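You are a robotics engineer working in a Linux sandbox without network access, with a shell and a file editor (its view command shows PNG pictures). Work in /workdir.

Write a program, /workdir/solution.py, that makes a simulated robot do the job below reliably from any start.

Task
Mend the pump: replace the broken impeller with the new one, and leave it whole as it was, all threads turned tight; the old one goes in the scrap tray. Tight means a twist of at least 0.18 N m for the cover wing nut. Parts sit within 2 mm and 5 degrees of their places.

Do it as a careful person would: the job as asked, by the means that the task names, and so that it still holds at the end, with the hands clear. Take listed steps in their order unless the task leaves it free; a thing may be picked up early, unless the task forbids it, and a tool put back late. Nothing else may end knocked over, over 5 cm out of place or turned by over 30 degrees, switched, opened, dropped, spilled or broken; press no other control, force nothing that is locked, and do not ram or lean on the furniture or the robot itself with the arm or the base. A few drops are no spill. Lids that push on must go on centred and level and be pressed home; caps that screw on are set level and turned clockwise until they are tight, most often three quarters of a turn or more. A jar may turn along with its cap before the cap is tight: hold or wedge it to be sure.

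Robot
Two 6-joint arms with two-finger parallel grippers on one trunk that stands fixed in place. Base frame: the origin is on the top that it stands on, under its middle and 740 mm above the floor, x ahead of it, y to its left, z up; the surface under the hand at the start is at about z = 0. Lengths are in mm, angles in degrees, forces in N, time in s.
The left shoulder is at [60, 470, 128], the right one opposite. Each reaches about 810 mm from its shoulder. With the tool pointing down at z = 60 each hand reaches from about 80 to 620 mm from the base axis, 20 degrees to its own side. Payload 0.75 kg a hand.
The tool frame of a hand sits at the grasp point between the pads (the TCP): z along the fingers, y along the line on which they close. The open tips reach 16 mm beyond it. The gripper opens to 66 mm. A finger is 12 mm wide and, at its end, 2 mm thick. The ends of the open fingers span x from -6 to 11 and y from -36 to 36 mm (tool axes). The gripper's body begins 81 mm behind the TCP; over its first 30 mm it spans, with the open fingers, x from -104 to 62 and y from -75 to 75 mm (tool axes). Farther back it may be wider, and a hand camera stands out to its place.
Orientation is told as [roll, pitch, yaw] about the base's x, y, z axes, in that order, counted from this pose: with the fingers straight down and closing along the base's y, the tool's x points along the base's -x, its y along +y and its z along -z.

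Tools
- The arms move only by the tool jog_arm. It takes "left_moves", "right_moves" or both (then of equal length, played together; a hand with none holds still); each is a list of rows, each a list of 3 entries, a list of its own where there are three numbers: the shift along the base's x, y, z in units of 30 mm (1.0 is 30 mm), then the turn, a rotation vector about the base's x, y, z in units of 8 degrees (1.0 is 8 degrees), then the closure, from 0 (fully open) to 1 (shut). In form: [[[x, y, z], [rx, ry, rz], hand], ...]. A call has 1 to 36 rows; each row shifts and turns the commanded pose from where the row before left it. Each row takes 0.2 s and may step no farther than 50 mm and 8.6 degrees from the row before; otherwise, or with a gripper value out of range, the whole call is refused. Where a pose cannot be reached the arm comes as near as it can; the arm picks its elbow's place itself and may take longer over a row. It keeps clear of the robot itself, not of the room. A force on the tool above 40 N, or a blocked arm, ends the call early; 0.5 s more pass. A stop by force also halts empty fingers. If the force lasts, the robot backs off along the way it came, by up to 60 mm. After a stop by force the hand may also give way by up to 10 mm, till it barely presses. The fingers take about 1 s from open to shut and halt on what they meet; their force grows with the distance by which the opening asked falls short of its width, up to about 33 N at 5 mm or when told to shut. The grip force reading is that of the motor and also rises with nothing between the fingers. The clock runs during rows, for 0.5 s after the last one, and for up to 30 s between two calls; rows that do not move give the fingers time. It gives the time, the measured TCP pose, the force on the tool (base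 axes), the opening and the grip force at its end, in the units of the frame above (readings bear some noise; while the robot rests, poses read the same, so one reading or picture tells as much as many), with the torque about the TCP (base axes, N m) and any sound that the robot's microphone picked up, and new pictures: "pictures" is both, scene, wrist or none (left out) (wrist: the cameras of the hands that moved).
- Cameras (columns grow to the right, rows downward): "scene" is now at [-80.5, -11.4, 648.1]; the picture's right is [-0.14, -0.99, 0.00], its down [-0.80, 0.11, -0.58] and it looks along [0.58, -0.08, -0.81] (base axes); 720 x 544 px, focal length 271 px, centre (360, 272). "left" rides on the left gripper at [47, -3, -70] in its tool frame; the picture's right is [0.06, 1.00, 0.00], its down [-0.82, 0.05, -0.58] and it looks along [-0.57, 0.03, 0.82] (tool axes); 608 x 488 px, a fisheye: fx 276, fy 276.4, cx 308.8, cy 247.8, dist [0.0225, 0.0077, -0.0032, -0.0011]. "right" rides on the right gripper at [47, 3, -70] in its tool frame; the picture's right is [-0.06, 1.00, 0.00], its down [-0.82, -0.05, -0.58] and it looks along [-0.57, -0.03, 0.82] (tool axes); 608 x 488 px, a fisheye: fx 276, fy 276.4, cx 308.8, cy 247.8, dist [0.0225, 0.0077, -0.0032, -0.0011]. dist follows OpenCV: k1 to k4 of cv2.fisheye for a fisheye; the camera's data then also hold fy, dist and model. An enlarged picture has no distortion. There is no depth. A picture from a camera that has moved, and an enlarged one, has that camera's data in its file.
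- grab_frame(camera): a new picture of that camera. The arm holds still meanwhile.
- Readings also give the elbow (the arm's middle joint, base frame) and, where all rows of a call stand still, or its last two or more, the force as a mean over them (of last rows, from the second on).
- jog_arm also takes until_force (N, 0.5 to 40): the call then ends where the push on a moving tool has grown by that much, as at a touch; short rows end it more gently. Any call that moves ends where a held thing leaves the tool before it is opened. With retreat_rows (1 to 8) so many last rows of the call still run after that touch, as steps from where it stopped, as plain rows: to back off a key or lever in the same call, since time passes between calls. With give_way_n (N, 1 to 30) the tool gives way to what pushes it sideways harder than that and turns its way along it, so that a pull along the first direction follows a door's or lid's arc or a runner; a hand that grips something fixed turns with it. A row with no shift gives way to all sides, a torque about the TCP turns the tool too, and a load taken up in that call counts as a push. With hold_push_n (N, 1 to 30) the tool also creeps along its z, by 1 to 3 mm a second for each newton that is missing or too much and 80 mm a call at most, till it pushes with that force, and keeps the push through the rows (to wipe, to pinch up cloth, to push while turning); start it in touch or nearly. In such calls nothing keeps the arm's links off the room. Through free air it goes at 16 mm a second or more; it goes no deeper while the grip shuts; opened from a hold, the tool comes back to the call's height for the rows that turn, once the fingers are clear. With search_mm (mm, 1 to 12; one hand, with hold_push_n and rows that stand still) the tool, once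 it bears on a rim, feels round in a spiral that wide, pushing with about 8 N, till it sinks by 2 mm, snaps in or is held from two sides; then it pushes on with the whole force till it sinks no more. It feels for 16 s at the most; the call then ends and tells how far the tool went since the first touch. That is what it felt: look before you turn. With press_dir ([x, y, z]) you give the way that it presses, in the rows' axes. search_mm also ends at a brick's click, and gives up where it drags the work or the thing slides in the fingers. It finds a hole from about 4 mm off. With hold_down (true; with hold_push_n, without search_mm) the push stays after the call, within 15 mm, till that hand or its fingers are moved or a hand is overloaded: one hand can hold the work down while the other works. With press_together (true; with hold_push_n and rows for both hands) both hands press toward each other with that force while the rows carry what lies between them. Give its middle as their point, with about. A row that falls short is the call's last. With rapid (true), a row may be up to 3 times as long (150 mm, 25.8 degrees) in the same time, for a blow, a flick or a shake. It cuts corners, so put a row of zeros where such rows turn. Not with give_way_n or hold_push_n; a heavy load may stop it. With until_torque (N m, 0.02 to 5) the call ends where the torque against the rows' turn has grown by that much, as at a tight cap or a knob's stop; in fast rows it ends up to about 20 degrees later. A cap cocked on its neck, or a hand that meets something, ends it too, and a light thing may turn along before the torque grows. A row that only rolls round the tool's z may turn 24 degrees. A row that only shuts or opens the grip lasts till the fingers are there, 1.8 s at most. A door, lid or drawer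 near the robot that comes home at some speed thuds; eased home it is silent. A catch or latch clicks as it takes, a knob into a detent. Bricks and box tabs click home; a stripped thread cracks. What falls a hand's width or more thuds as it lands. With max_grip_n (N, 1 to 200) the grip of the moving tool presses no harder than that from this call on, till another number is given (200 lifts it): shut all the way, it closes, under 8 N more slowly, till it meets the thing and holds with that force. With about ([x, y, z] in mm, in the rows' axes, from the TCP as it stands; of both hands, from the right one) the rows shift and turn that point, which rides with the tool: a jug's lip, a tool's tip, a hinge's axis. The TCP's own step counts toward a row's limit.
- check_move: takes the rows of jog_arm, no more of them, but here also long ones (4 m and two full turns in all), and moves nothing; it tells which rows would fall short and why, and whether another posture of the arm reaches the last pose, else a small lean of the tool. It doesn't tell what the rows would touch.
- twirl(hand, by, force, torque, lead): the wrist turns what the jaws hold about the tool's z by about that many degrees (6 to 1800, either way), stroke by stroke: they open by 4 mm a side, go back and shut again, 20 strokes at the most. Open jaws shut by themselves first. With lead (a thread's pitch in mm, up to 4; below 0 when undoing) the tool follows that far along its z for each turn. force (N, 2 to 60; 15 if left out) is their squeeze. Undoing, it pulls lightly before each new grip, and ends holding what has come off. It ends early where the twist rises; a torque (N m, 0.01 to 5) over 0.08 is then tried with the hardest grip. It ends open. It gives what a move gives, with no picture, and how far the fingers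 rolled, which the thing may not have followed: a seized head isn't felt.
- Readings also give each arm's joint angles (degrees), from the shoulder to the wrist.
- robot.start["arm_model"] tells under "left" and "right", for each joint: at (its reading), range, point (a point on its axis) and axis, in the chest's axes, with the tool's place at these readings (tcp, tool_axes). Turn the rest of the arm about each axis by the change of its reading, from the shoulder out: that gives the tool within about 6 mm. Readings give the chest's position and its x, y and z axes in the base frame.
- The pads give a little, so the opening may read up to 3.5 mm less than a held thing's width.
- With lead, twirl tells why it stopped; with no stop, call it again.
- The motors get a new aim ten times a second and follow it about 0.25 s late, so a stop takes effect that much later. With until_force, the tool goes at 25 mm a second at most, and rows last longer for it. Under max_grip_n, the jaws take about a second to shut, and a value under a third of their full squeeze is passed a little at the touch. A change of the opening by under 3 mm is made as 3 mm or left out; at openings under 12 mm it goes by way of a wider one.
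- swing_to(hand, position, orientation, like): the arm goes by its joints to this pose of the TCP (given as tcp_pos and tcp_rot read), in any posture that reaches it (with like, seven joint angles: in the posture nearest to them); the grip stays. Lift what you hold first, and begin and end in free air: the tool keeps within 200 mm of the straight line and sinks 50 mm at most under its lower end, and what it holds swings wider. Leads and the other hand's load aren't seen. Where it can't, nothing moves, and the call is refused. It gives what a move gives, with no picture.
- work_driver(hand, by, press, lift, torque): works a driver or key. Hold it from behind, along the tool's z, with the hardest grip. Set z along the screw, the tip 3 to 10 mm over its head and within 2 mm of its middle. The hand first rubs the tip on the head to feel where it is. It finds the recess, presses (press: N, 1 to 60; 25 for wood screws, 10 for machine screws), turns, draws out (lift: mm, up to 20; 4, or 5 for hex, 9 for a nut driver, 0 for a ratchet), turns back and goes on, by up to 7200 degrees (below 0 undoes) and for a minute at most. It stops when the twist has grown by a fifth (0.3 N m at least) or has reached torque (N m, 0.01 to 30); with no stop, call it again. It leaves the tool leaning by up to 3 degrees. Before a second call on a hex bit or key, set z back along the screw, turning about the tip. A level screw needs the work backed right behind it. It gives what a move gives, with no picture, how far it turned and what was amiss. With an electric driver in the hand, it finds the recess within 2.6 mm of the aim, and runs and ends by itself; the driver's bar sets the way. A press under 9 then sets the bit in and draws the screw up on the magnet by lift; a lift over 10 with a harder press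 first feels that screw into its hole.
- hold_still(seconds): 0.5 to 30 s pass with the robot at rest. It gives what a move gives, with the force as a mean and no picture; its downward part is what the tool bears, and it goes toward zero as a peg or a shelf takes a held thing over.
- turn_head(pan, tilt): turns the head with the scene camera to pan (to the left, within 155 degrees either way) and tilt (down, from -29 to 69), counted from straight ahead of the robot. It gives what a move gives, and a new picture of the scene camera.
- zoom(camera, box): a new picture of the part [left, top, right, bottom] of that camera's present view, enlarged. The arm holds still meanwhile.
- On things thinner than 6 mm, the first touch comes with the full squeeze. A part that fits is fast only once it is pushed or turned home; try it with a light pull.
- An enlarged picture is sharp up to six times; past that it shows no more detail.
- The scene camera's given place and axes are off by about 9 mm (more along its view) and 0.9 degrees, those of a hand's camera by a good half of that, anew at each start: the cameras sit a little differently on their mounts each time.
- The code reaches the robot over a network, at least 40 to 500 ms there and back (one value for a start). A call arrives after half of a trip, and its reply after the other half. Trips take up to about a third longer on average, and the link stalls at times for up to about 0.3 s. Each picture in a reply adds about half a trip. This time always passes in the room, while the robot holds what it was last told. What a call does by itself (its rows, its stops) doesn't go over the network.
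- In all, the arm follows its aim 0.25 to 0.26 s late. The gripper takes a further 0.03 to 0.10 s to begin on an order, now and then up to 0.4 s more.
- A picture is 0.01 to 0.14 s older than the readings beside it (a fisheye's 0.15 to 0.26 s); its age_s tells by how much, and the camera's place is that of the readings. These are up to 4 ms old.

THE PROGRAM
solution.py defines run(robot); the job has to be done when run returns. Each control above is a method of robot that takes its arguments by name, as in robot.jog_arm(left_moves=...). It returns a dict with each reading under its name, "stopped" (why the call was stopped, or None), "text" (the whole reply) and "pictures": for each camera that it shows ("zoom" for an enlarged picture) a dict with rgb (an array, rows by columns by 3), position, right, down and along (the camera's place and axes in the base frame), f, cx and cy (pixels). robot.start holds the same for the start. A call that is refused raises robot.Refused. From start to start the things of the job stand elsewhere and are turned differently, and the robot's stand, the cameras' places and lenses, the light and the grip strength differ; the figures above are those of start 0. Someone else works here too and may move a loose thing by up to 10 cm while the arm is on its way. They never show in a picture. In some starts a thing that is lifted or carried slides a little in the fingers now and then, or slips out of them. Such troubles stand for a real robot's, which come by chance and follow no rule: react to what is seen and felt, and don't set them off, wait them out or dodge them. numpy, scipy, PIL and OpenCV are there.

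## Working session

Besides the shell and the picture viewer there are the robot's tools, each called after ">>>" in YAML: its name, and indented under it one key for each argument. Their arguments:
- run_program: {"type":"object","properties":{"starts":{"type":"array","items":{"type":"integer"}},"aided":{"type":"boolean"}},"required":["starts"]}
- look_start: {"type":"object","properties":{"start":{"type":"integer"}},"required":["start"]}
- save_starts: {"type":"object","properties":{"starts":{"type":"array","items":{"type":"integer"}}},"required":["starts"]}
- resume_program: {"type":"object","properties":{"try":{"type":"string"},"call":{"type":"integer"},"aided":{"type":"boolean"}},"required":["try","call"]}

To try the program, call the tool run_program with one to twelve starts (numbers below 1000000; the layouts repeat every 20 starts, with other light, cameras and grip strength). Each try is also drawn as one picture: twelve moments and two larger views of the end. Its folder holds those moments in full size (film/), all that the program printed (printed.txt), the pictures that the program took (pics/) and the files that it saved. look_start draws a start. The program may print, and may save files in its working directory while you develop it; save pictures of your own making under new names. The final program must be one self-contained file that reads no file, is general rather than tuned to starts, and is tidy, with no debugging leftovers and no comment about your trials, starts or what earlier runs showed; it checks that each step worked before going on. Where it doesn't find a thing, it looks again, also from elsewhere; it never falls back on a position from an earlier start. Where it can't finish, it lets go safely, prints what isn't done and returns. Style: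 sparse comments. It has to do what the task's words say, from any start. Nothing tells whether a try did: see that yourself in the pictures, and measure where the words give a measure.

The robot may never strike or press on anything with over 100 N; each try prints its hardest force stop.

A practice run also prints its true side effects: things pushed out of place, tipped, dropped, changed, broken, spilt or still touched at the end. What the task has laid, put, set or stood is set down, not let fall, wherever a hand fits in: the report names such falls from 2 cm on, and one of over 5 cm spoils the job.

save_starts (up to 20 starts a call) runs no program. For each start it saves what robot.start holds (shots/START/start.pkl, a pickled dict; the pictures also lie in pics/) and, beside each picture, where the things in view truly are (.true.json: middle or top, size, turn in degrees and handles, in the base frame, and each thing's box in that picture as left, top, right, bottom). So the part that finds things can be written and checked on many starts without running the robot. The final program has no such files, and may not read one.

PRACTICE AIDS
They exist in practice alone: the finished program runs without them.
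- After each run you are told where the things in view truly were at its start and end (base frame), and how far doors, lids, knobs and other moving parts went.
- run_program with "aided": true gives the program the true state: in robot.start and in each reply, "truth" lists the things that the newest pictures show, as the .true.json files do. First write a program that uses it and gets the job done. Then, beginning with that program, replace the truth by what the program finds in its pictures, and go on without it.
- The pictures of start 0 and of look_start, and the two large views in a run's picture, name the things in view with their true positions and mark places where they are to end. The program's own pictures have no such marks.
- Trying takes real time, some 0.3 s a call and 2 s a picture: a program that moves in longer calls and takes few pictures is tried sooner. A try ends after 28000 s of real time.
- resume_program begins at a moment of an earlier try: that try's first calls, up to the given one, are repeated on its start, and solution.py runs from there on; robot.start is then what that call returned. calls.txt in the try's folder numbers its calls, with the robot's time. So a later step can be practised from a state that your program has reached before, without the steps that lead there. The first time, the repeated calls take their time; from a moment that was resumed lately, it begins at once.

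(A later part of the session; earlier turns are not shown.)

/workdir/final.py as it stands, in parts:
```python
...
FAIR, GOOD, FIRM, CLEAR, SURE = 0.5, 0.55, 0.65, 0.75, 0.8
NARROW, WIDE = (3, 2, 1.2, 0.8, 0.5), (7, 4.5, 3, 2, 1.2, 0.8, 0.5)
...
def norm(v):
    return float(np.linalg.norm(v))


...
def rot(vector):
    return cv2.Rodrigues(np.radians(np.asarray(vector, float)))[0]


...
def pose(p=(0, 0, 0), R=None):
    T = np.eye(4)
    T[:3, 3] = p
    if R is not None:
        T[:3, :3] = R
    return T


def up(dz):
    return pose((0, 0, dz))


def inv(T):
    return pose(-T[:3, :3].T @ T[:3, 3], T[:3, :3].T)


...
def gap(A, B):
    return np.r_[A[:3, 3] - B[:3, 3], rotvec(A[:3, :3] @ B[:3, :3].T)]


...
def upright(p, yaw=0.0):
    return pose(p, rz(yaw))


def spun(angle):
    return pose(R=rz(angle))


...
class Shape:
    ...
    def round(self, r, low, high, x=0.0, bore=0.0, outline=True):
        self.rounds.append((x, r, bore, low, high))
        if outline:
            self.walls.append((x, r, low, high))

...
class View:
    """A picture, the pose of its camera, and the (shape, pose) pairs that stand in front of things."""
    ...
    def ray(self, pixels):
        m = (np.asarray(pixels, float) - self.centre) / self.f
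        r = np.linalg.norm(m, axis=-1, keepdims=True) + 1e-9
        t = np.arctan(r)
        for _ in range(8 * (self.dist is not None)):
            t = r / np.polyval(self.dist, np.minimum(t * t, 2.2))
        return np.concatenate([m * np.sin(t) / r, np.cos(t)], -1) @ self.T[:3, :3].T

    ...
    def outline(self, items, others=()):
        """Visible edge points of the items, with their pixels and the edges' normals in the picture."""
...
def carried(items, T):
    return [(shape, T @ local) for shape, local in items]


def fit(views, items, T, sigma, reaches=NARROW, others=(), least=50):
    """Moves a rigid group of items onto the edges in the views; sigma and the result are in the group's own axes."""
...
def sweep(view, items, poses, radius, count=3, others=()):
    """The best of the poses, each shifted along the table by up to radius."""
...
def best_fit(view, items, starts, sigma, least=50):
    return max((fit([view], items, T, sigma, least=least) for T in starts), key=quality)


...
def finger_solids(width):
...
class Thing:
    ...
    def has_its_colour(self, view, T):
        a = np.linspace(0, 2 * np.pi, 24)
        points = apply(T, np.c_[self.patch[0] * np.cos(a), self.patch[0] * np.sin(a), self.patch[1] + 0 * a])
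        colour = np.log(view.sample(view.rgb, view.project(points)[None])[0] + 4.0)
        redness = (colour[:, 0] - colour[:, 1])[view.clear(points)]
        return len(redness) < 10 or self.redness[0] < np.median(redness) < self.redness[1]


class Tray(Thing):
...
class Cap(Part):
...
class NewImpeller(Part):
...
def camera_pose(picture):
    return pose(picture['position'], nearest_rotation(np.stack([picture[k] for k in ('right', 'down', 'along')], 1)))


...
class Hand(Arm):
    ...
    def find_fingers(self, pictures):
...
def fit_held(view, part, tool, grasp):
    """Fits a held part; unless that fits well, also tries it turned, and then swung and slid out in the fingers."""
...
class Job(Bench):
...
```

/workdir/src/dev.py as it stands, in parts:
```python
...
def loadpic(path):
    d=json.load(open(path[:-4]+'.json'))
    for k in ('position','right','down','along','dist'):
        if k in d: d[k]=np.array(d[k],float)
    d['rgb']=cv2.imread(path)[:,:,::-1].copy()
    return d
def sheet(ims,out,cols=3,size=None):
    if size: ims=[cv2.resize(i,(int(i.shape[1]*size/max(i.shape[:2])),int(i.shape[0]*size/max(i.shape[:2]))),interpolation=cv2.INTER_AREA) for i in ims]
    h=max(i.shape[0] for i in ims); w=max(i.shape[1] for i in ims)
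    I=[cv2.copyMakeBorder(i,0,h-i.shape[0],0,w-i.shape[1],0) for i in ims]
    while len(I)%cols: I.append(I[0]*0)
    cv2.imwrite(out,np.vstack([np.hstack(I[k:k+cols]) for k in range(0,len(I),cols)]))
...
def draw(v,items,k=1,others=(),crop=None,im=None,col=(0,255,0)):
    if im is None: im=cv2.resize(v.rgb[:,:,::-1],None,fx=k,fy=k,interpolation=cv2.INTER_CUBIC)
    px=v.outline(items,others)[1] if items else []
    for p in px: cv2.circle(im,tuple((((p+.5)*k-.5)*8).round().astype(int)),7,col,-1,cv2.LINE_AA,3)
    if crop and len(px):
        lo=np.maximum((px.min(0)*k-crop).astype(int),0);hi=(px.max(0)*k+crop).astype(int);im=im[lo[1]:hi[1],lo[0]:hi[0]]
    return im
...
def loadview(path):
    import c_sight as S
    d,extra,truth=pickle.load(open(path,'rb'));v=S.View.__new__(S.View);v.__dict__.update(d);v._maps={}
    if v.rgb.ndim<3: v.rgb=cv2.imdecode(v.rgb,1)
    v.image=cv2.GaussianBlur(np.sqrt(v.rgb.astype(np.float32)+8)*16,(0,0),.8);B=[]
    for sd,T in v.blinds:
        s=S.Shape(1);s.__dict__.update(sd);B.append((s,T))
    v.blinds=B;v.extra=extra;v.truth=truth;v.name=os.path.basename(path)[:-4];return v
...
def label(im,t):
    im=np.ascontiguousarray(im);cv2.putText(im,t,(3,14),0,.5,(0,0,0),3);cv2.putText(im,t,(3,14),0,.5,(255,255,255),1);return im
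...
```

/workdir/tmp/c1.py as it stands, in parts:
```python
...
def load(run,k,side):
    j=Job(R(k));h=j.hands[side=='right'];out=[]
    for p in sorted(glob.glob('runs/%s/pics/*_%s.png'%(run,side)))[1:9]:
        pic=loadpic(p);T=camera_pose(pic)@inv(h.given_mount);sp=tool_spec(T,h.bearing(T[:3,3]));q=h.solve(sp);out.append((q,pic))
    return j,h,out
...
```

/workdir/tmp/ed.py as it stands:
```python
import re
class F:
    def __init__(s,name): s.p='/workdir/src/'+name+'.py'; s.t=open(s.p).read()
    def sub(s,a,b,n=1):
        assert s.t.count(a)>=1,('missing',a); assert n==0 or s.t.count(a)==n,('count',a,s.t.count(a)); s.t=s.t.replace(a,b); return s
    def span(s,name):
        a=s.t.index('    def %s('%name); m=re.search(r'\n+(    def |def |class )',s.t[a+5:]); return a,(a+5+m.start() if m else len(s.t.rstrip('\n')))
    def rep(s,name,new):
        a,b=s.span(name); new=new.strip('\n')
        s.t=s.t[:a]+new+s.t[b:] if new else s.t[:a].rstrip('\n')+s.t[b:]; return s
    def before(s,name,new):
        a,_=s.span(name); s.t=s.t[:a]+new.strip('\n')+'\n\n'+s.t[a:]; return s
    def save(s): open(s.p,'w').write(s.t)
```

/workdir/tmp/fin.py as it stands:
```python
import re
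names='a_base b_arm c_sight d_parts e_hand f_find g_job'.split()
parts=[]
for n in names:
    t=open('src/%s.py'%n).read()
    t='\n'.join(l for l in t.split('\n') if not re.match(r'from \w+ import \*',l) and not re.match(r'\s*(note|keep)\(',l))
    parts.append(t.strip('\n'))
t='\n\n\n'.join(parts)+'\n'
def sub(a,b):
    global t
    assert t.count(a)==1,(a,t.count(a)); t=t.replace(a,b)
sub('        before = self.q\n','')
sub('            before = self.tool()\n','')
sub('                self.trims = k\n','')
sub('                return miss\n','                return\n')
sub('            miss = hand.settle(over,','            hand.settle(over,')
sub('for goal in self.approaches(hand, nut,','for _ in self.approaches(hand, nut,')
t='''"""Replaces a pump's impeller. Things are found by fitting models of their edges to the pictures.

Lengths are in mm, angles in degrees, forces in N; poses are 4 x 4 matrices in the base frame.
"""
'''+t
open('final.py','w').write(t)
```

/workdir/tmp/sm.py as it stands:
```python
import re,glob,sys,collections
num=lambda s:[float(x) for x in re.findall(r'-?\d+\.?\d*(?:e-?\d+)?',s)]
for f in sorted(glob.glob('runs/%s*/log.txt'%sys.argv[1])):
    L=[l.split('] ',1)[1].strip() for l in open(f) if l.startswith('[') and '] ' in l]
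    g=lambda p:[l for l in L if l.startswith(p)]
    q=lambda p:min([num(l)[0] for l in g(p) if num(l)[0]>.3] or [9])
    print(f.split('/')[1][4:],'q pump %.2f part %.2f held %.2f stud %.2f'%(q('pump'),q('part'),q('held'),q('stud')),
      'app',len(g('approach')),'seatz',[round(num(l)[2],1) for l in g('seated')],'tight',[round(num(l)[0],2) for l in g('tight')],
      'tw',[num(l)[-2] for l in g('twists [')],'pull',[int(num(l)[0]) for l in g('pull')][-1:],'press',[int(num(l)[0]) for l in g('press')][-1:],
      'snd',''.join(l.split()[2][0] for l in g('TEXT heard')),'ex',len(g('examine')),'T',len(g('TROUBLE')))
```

View /workdir/tmp/a.jpg

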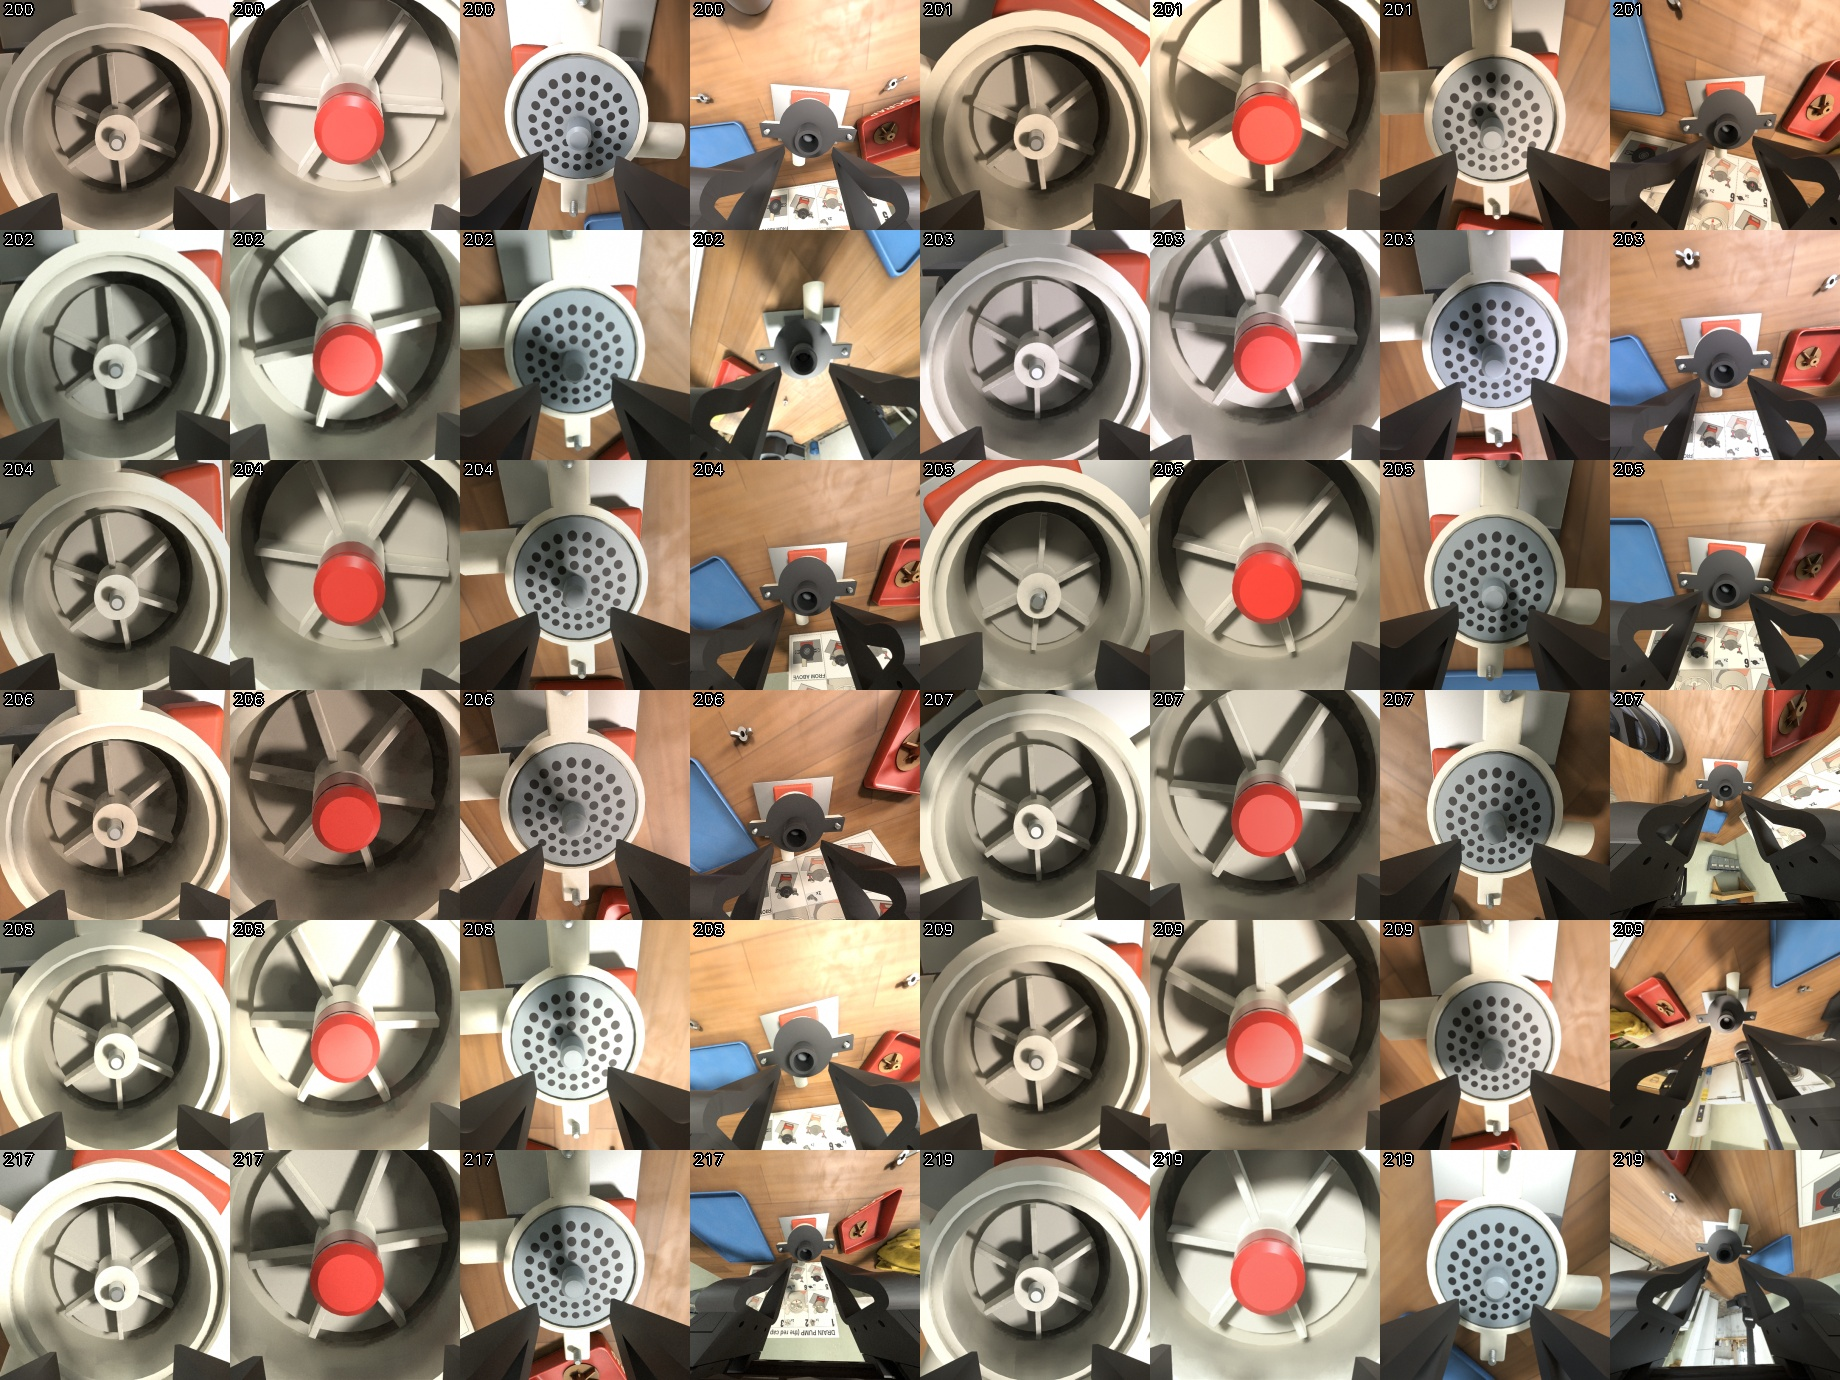

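```bash
cd /workdir && cat > tmp/chk2.py <<'EOF'
import sys,glob,os,cv2,numpy as np
sys.path.insert(0,'src');sys.path.insert(0,'.')
from dev import sheet,label,loadpic
from final import *
np.set_printoptions(suppress=True,precision=2)
caps={200:519,201:533,202:536,203:521,204:516,205:547,206:568,207:524,208:500,209:508,217:538,219:574}
cap,new=Cap(),NewImpeller()
for s,n in caps.items():
    pic=loadpic('runs/047_start%d/pics/%d_zoom.png'%(s,n));v=View(pic,camera_pose(pic))
    rgb=v.rgb.astype(float);red=((rgb[...,0]>1.7*rgb[...,1])&(rgb[...,0]>130)).astype(np.uint8)
    k,lab,st,c=cv2.connectedComponentsWithStats(red);i=1+np.argmax(st[1:,4]*(np.linalg.norm(c[1:]-v.size/2,axis=1)<v.size[0]/3))
    d=v.ray(c[i]);dist=v.f[0]*17.9/st[i,2];p=v.T[:3,3]+d*dist-[0,0,34]
    items=[(new.shape,pose()),(cap.shape,up(24))]
    f=max((fit([v],items,upright(p,a),[8,8,8,5,5,15],WIDE) for a in range(0,60,6)),key=quality)
    f=fit([v],items,f.T,[8,8,8,5,5,15],NARROW)
    res=[]
    for g in np.arange(-1,2.6,.25):
        res.append((fit([v],[(new.shape,pose()),(cap.shape,up(24+g))],f.T,[8,8,8,5,5,15],(1.2,.8,.5,.3)).quality,g))
    print(s,'q %.2f'%f.quality,'best gap',[(round(q,2),g) for q,g in sorted(res)[::-1][:3]])
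for s in (200,206,217):
    r='runs/047_start%d'%s
    print(s,[os.path.basename(p)[:-4] for p in sorted(glob.glob(r+'/pics/*_scene.png'))])
EOF
timeout 500 python3 tmp/chk2.py; python3 tmp/sm.py 046 | cut -c1-220
```

```text
200 q 0.93 best gap [(np.float64(0.83), np.float64(0.75)), (np.float64(0.83), np.float64(0.5)), (np.float64(0.83), np.float64(0.25))]
201 q 0.93 best gap [(np.float64(0.82), np.float64(0.75)), (np.float64(0.81), np.float64(1.0)), (np.float64(0.81), np.float64(1.25))]
202 q 0.88 best gap [(np.float64(0.78), np.float64(-0.75)), (np.float64(0.77), np.float64(-1.0)), (np.float64(0.77), np.float64(-0.5))]
203 q 0.93 best gap [(np.float64(0.8), np.float64(1.0)), (np.float64(0.8), np.float64(0.25)), (np.float64(0.8), np.float64(0.5))]
204 q 0.91 best gap [(np.float64(0.81), np.float64(0.0)), (np.float64(0.8), np.float64(0.25)), (np.float64(0.8), np.float64(-0.5))]
205 q 0.88 best gap [(np.float64(0.76), np.float64(0.5)), (np.float64(0.75), np.float64(0.75)), (np.float64(0.75), np.float64(0.25))]
206 q 0.94 best gap [(np.float64(0.77), np.float64(0.75)), (np.float64(0.76), np.float64(1.0)), (np.float64(0.75), np.float64(0.5))]
207 q 0.95 best gap [(np.float64(0.86), np.float64(0.0)), (np.float64(0.86), np.float64(-0.25)), (np.float64(0.85), np.float64(0.25))]
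208 q 0.90 best gap [(np.float64(0.82), np.float64(0.25)), (np.float64(0.81), np.float64(0.5)), (np.float64(0.8), np.float64(0.0))]
209 q 0.91 best gap [(np.float64(0.78), np.float64(-0.75)), (np.float64(0.77), np.float64(-0.5)), (np.float64(0.77), np.float64(-1.0))]
217 q 0.97 best gap [(np.float64(0.89), np.float64(0.25)), (np.float64(0.89), np.float64(0.0)), (np.float64(0.88), np.float64(-0.25))]
219 q 0.87 best gap [(np.float64(0.77), np.float64(0.75)), (np.float64(0.76), np.float64(1.0)), (np.float64(0.76), np.float64(0.5))]
200 ['000_scene', '006_scene', '008_scene', '010_scene', '055_scene', '206_scene', '216_scene', '351_scene', '361_scene', '373_scene', '383_scene', '394_scene', '404_scene', '427_scene', '595_scene', '610_scene']
206 ['000_scene', '006_scene', '008_scene', '010_scene', '053_scene', '198_scene', '208_scene', '355_scene', '365_scene', '377_scene', '387_scene', '402_scene', '412_scene', '439_scene', '461_scene', '491_scene']
217 ['000_scene', '006_scene', '008_scene', '010_scene', '056_scene', '194_scene', '204_scene', '348_scene', '358_scene', '373_scene', '383_scene', '394_scene', '404_scene', '428_scene', '481_scene']
start100 q pump 0.68 part 0.77 held 0.80 stud 0.88 app 7 seatz [0.6, 0.5, -0.4, -1.0] tight [0.31, 1.07, 0.01] tw [0.39, 0.68, 0.38] pull [13] press [14] snd ps ex 58 T 4
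start101 q pump 0.67 part 0.83 held 0.78 stud 0.86 app 6 seatz [0.7, 0.7, -0.3, -0.3] tight [0.37, 0.78] tw [0.43, 0.77] pull [13] press [10] snd ps ex 3 T 3
start102 q pump 0.63 part 0.81 held 0.80 stud 0.84 app 7 seatz [1.0, 0.5, -0.1, 0.1] tight [0.42, 1.03, 0.04] tw [0.61, 0.8, 0.43] pull [13] press [14] snd ps ex 3 T 4
start103 q pump 0.68 part 0.80 held 0.78 stud 0.90 app 7 seatz [0.8, 0.4, 0.0, -0.3] tight [0.41, 0.97, 0.01] tw [0.4, 0.43, 0.4] pull [9] press [] snd ps ex 3 T 4
start104 q pump 0.66 part 0.77 held 0.79 stud 0.89 app 7 seatz [0.8, 0.5, -0.5, -0.6] tight [0.24, 1.05, 0.01] tw [0.5, 0.65, 0.43] pull [13] press [14] snd ps ex 3 T 4
start106 q pump 0.61 part 0.64 held 0.81 stud 0.78 app 7 seatz [0.8, 0.7, -0.1, 0.2] tight [0.27, 1.17, 0.0] tw [0.42, 0.37, 0.42] pull [13] press [14] snd ps ex 3 T 4
start107 q pump 0.65 part 0.78 held 0.80 stud 0.89 app 7 seatz [0.7, 0.7, -0.1, 0.0] tight [0.44, 1.09, -0.01] tw [0.7, 0.67, 0.38] pull [9] press [] snd ps ex 3 T 4
start110 q pump 0.56 part 0.71 held 0.80 stud 0.89 app 7 seatz [0.8, 0.8, -0.3, 0.1] tight [0.38, 0.93, 0.01] tw [0.38, 0.75, 0.37] pull [13] press [10] snd ps ex 3 T 4
start116 q pump 0.70 part 0.81 held 0.79 stud 0.88 app 7 seatz [0.8, 0.6, -0.3, 0.5] tight [0.24, 0.91, 0.0] tw [0.42, 0.75, 0.35] pull [13] press [10] snd ps ex 3 T 4
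start157 q pump 0.68 part 0.80 held 0.78 stud 0.89 app 7 seatz [0.9, 0.5, -0.2, -0.6] tight [0.31, 0.85, -0.0] tw [0.67, 0.65, 0.41] pull [13] press [14] snd ps ex 3 T 4
start90 q pump 0.66 part 0.79 held 0.79 stud 0.89 app 7 seatz [0.7, 0.8, -0.8, -0.2] tight [0.38, 0.93, -0.0] tw [0.46, 0.64, 0.36] pull [13] press [10] snd ps ex 3 T 4
start96 q pump 0.62 part 0.75 held 0.78 stud 0.84 app 7 seatz [0.8, 0.6, -0.3, -0.5] tight [0.25, 0.89, 0.01] tw [0.35, 0.75, 0.47] pull [13] press [] snd ps ex 4 T 4
```

```bash
cd /workdir && cat > tmp/chk3.py <<'EOF'
import sys,glob,os,cv2,numpy as np
sys.path.insert(0,'src')
from dev import sheet,label
ims=[]
for s,ref,n in ((200,427,595),(206,439,461),(217,428,481)):
    P=sorted(glob.glob('runs/047_start%d/pics/*.png'%s),key=lambda p:int(os.path.basename(p).split('_')[0]));N=[int(os.path.basename(p).split('_')[0]) for p in P]
    i=N.index(n);print(s,[os.path.basename(p)[:-4] for p in P[i-3:i+8]])
    for p in (P[N.index(ref)],P[i-1],P[i]):
        im=cv2.imread(p)
        if 'scene' in p: im=im[120:480,120:600]
        k=600/im.shape[1];im=cv2.resize(im,None,fx=k,fy=k)[:480]
        ims.append(label(im,'%d %s'%(s,os.path.basename(p)[:-4])))
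sheet(ims,'tmp/a.jpg',3)
EOF
python3 tmp/chk3.py
```

```text
200 ['580_zoom', '581_left', '584_zoom', '595_scene', '596_zoom', '597_zoom', '599_zoom', '609_zoom', '610_scene', '612_zoom', '619_zoom']
206 ['441_zoom', '448_zoom', '450_right', '461_scene', '463_zoom', '470_zoom', '473_zoom', '482_zoom', '485_left', '491_scene', '492_zoom']
217 ['460_zoom', '467_zoom', '470_zoom', '481_scene', '482_zoom', '484_zoom', '492_zoom', '494_zoom', '495_right', '512_zoom', '513_right']
```

View /workdir/tmp/a.jpg

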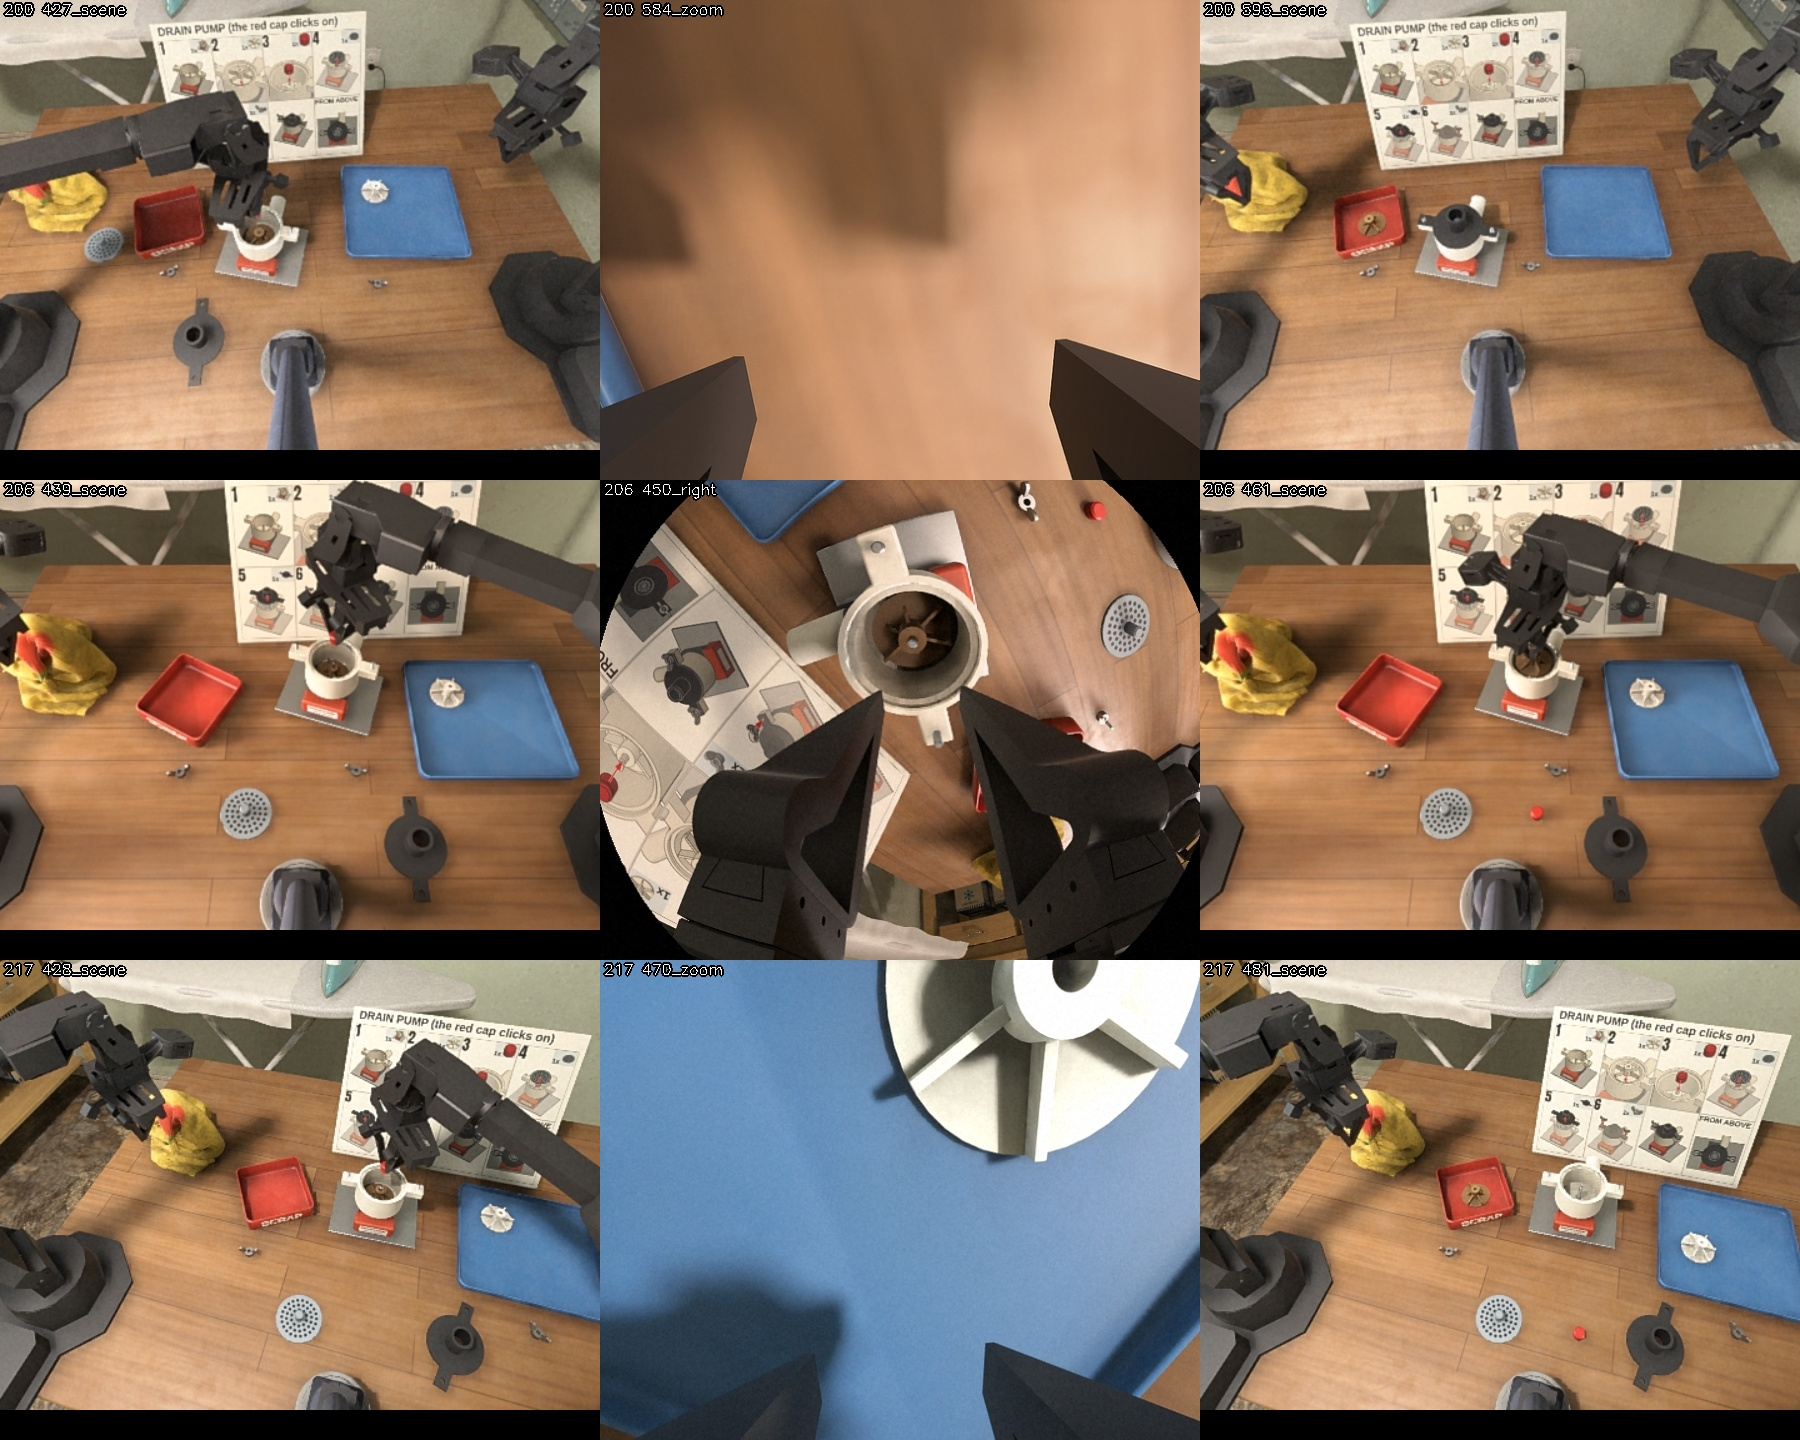

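```bash
cd /workdir && ls runs/047_start206/pics | grep png | awk -F_ '$1>=482 && $1<=520' | tr '\n' ' '; cat > tmp/chk4.py <<'EOF'
import sys,glob,os,cv2,numpy as np
sys.path.insert(0,'src')
from dev import sheet,label
P=sorted(glob.glob('runs/047_start206/pics/*.png'),key=lambda p:int(os.path.basename(p).split('_')[0]));N=[int(os.path.basename(p).split('_')[0]) for p in P]
i=N.index(485);ims=[]
for p in [P[N.index(8)],P[N.index(8)+1]]+P[i:i+6]:
    im=cv2.imread(p);k=min(480/im.shape[1],400/im.shape[0]);ims.append(label(cv2.resize(im,None,fx=k,fy=k),os.path.basename(p)[:-4]))
sheet(ims,'tmp/a.jpg',4)
EOF
python3 tmp/chk4.py
```

```text
482_zoom.png 485_left.png 491_scene.png 492_zoom.png 493_zoom.png 495_left.png 497_zoom.png 504_zoom.png 507_zoom.png 515_zoom.png 518_zoom.png 519_right.png 
```

View /workdir/tmp/a.jpg

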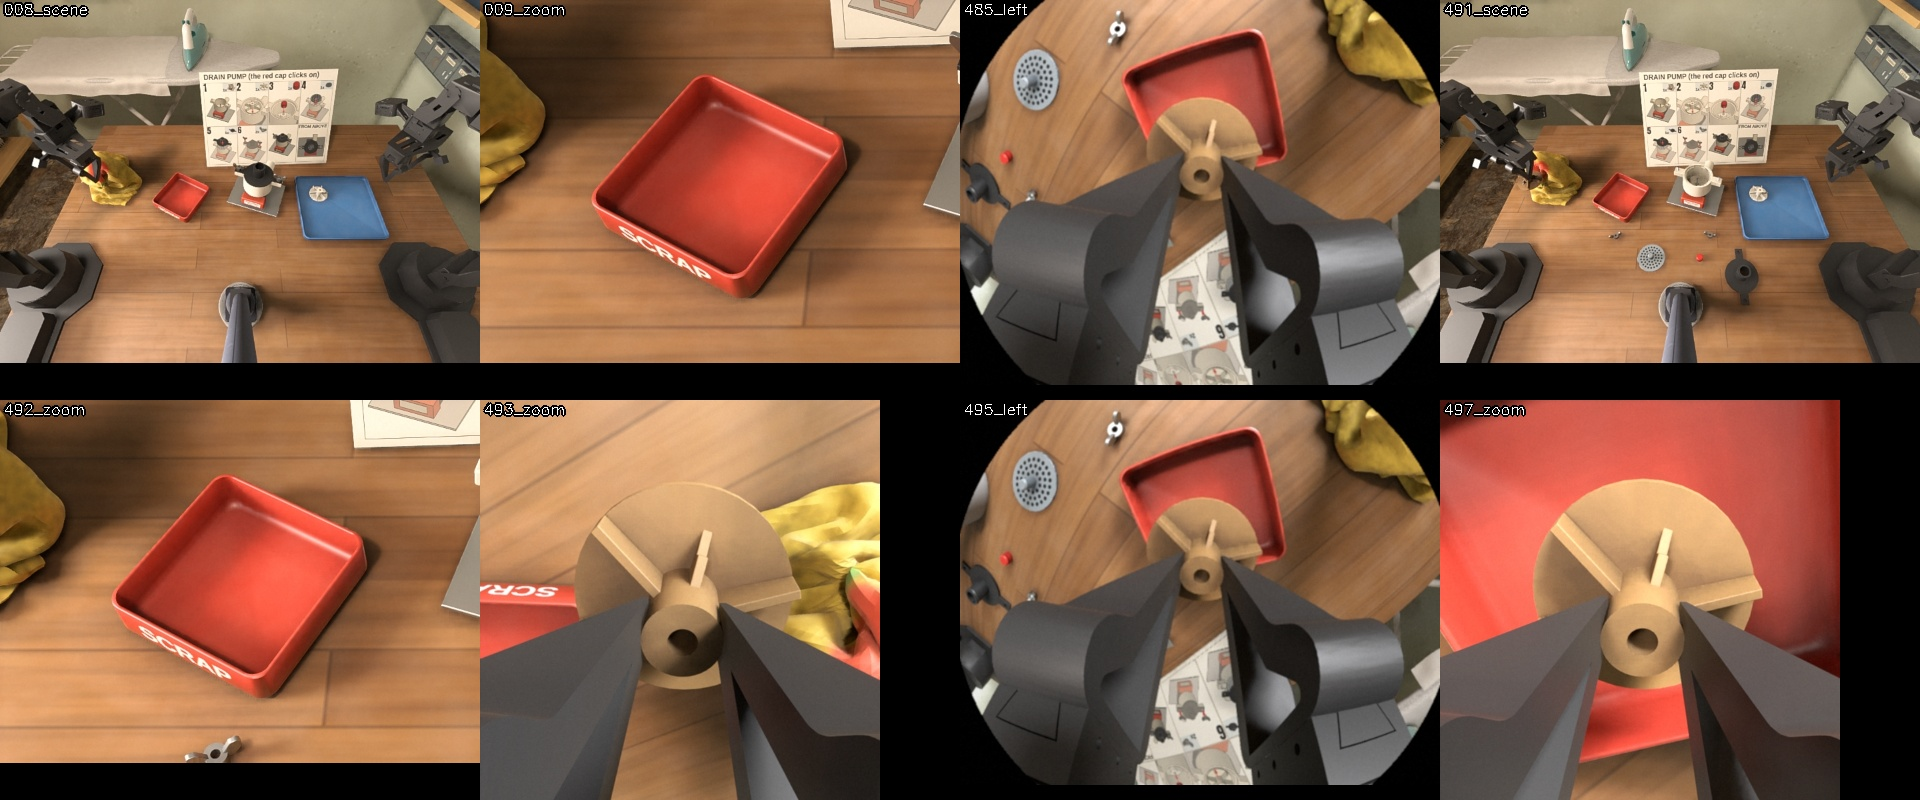

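```bash
cd /workdir && grep -h "\] tray" runs/04[56]_*/log.txt | cut -c1-110; cat > tmp/chk5.py <<'EOF'
import sys,glob,os,cv2,numpy as np,pickle
sys.path.insert(0,'src');sys.path.insert(0,'.')
from dev import sheet,label,loadpic,draw
from final import *
np.set_printoptions(suppress=True,precision=2)
class R:
    def __init__(s,k): s.start=pickle.load(open('shots/%d/start.pkl'%k,'rb'))
j=Job(R(6));h=j.hands[0];tray=j.tray;ims=[]
for n in (485,495):
    pic=loadpic('runs/047_start206/pics/%d_left.png'%n);C=camera_pose(pic)
    h.mount=h.given_mount;h.width=16.5;h.finger_sighting=None
    own=[loadpic(p) for p in sorted(glob.glob('runs/047_start206/pics/*_left.png'))[1:9]];h.width=66;f=h.find_fingers(own);h.width=16.5
    tool=C@inv(h.mount);v=View(pic,C,[(finger_solids(16.5),tool)])
    held=fit_held(v,j.old,tool,j.old.grasp);v.blinds.append((j.old.shape,held.T@j.old.grasp))
    items=[(tray.close_up,pose())];T0=upright((308,183,0),-119)
    st=sweep(v,items,[T0@spun(a) for a in range(-8,9,4)],40,20)
    g=max((fit([v],items,T,[30,30,30,5,5,8],WIDE) for T in st),key=quality)
    print(n,'fingers %.2f held %.2f free fit %.2f'%(f.quality,held.quality,g.quality),gap(g.T,T0),tray.has_its_colour(v,g.T),len(v.outline(carried(items,g.T))[0]))
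    ims.append(draw(v,carried(items,g.T),2,crop=60))
    fix=T0@inv(g.T);v.T=fix@v.T;v.blinds=[(s,fix@T) for s,T in v.blinds]
    rng=np.random.default_rng(0);out=[]
    for k in range(24):
        S=pose(np.r_[rng.normal(0,7,2),rng.normal(0,1.5)])@T0@pose(R=rot(np.r_[rng.normal(0,.4,2),rng.normal(0,1.5)]))
        b=best_fit(v,items,[S]+sweep(v,items,[S@spun(a) for a in (0,-4,4)],24,10),[8,8,1,.3,.3,5])
        out.append((b.quality,norm(gap(b.T,T0)[:2]),S[2,3],tray.has_its_colour(v,b.T)))
    out=np.array(out);print(out[np.argsort(out[:,0])][[0,1,2,3,4,12,23]])
sheet(ims,'tmp/a.jpg',2)
EOF
ls shots | tr '\n' ' '; timeout 500 python3 tmp/chk5.py
```

```text
[426 634] tray 0.96 [ 0.74 -2.32  0.05 -0.31  0.02  0.24]
[401 551] tray 0.96 [ 3.18  0.63 -0.35 -0.26  0.33  0.13]
[408 552] tray 0.84 [ 1.34  3.57  2.97 -0.14  0.08 -0.66]
[582 899] tray 0.95 [ 1.39 23.25  0.11 -0.28 -0.    0.04]
[405 581] tray 0.95 [ 2.84  3.74  0.54  0.49 -0.26 -0.08]
[425 638] tray 1.0 [ 0.78  0.66 -0.42  0.53 -0.09 -0.18]
[416 659] tray 0.98 [ 1.23 -0.5   0.32  0.28 -0.24 -0.18]
[406 686] tray 0.98 [-0.26  1.1   0.58  0.08 -0.41 -0.38]
[417 550] tray 0.84 [ 3.17 -0.03 -1.66  1.84 -1.08 -0.45]
[434 788] tray 1.0 [ 1.65 -1.13  0.5  -0.14 -0.23 -0.52]
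[445 664] tray 0.99 [ 0.06  4.69 -0.04  0.08 -0.37 -0.29]
[407 526] tray 0.95 [ 4.1   3.77  0.9   0.07 -0.22 -0.26]
[456 733] tray 0.71 [ 7.63 -5.62  0.98  0.11 -0.14  0.27]
[448 788] tray 0.98 [ 0.21  0.96 -0.75 -0.01 -0.22 -1.3 ]
[411 615] tray 1.0 [-0.72 -0.01  0.39  0.02 -0.3  -0.16]
[412 564] tray 0.76 [ 0.7  -0.22 -3.99 -0.01 -0.25 -0.19]
[403 582] tray 0.99 [-1.67 -0.32 -0.19 -0.07 -0.02  0.08]
[429 638] tray 0.82 [ 2.38 -1.22  1.06 -0.05  0.   -0.57]
[419 614] tray 0.96 [ 1.24  2.69  1.11 -0.07 -0.18 -0.38]
[404 572] tray 0.99 [ 1.37  1.13 -0.07 -0.05  0.04  0.08]
[420 683] tray 0.99 [ 2.    1.5   1.03  0.04  0.02 -0.06]
[425 631] tray 0.86 [-1.    6.56  0.58  0.23  0.02  0.62]
[413 625] tray 0.99 [ 4.84  2.13 -0.15 -0.12 -0.17  0.6 ]
[417 759] tray 0.98 [ 3.09 -0.12  0.72 -0.07 -0.1  -0.2 ]
0 1 10 11 12 13 14 15 16 17 18 19 2 3 4 5 6 7 8 9 485 fingers 0.86 held 0.93 free fit 0.99 [ 1.79  5.39 -2.37  0.94 -0.41 -0.88] True 142
[[ 0.75  2.24  2.13  1.  ]
 [ 0.8   2.91  0.28  1.  ]
 [ 0.83  2.89 -1.06  1.  ]
 [ 0.85  1.2   2.73  1.  ]
 [ 0.94  3.11  1.18  1.  ]
 [ 0.94  2.75  0.11  1.  ]
 [ 0.99  0.08 -0.85  1.  ]]
495 fingers 0.86 held 0.89 free fit 0.99 [ 1.76  5.34 -2.13  0.81 -0.21 -0.9 ] True 143
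[[ 0.59 10.36  0.4   1.  ]
 [ 0.7  17.67  0.87  1.  ]
 [ 0.77  2.47  2.13  1.  ]
 [ 0.8   2.63  1.18  1.  ]
 [ 0.8   2.96  0.11  1.  ]
 [ 0.95  2.84  1.31  1.  ]
 [ 0.99  0.07 -0.85  1.  ]]
```

```bash
cd /workdir && cat > tmp/chk6.py <<'EOF'
import sys,glob,numpy as np
sys.path.insert(0,'src');sys.path.insert(0,'.')
from dev import loadview
from final import *
import final,c_sight
np.set_printoptions(suppress=True,precision=2)
tray=Tray();items=[(tray.close_up,pose())];rng=np.random.default_rng(0);out=[]
for f in sorted(glob.glob('runs/04[56]_*/views/*_tray.pkl')):
    v=loadview(f);T=v.extra['T'];T=max((fit([v],items,T@up(z),[8,8,4,1.5,1.5,5],r) for z in (-3,0,3) for r in (NARROW,WIDE)),key=quality).T
    for d in (4,4,4,8,8,12,20,35,50,70,90):
        a=rng.uniform(0,6.28);S=pose((d*np.cos(a),d*np.sin(a),rng.normal(0,2.5)))@T@pose(R=rot(np.r_[rng.normal(0,.8,2),rng.normal(0,1.5)]))
        starts=[S]+sweep(v,items,[S@spun(x) for x in (0,-4,4)],24,10)
        a=best_fit(v,items,starts,[8,8,1,.3,.3,5]);b=a
        if a.quality<SURE: b=max((fit([v],items,X,[8,8,4,1.5,1.5,5],WIDE) for X in starts),key=quality)
        e=lambda g:norm(gap(g.T,T)[:2])
        out.append((d,a.quality,e(a),b.quality,e(b),tray.has_its_colour(v,a.T),tray.has_its_colour(v,b.T)))
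o=np.array(out);near=o[:,0]<=20
for name,use in (('old',np.zeros(len(o),bool)),('new',o[:,3]>SURE)):
    q=np.where(use,o[:,3],o[:,1]);e=np.where(use,o[:,4],o[:,2]);ok=(q>=.62)&(np.where(use,o[:,6],o[:,5])>0)
    print(name,'near',near.sum(),'rejected',(~ok&near).sum(),'accepted >8mm off',(ok&(e>8)).sum(),'>20mm off',(ok&(e>20)).sum(),'worst %.1f'%e[ok].max(),'far found',(ok&~near&(e<8)).sum(),'of',(~near).sum())
print('best wrong free fits',o[o[:,4]>10][np.argsort(-o[o[:,4]>10][:,3])][:4])
EOF
timeout 570 python3 tmp/chk6.py
```

```text
old near 168 rejected 10 accepted >8mm off 12 >20mm off 1 worst 34.8 far found 4 of 96
new near 168 rejected 1 accepted >8mm off 10 >20mm off 1 worst 34.8 far found 8 of 96
best wrong free fits [[ 8.    0.68  0.08  0.96 14.    1.    1.  ]
 [ 4.    0.96 14.39  0.96 14.39  1.    1.  ]
 [ 4.    0.66  5.84  0.96 14.02  1.    1.  ]
 [ 8.    0.85 13.34  0.85 13.34  1.    1.  ]]
```

```bash
cd /workdir && cp final.py old/final_047.py && cat > tmp/e1.py <<'EOF'
from ed import F
F('f_find').sub('''        found = best_fit(view, items, starts, [8, 8, 1, 0.3, 0.3, 5])
''','''        found = best_fit(view, items, starts, [8, 8, 1, 0.3, 0.3, 5])
        if found.quality < SURE:
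            freer = max((fit([view], items, T, [8, 8, 4, 1.5, 1.5, 5], WIDE) for T in starts), key=quality)
            found = freer if freer.quality > SURE else found
''').save()
EOF
python3 tmp/e1.py && python3 tmp/fin.py && python3 tmp/lint.py final.py && python3 -c "import final" && cp final.py solution.py && diff old/final_047.py solution.py; cp -r src old/src_ctx9c
```

```text
unused def run
undefined []
long []
1212a1213,1215
>         if found.quality < SURE:
>             freer = max((fit([view], items, T, [8, 8, 4, 1.5, 1.5, 5], WIDE) for T in starts), key=quality)
>             found = freer if freer.quality > SURE else found
```

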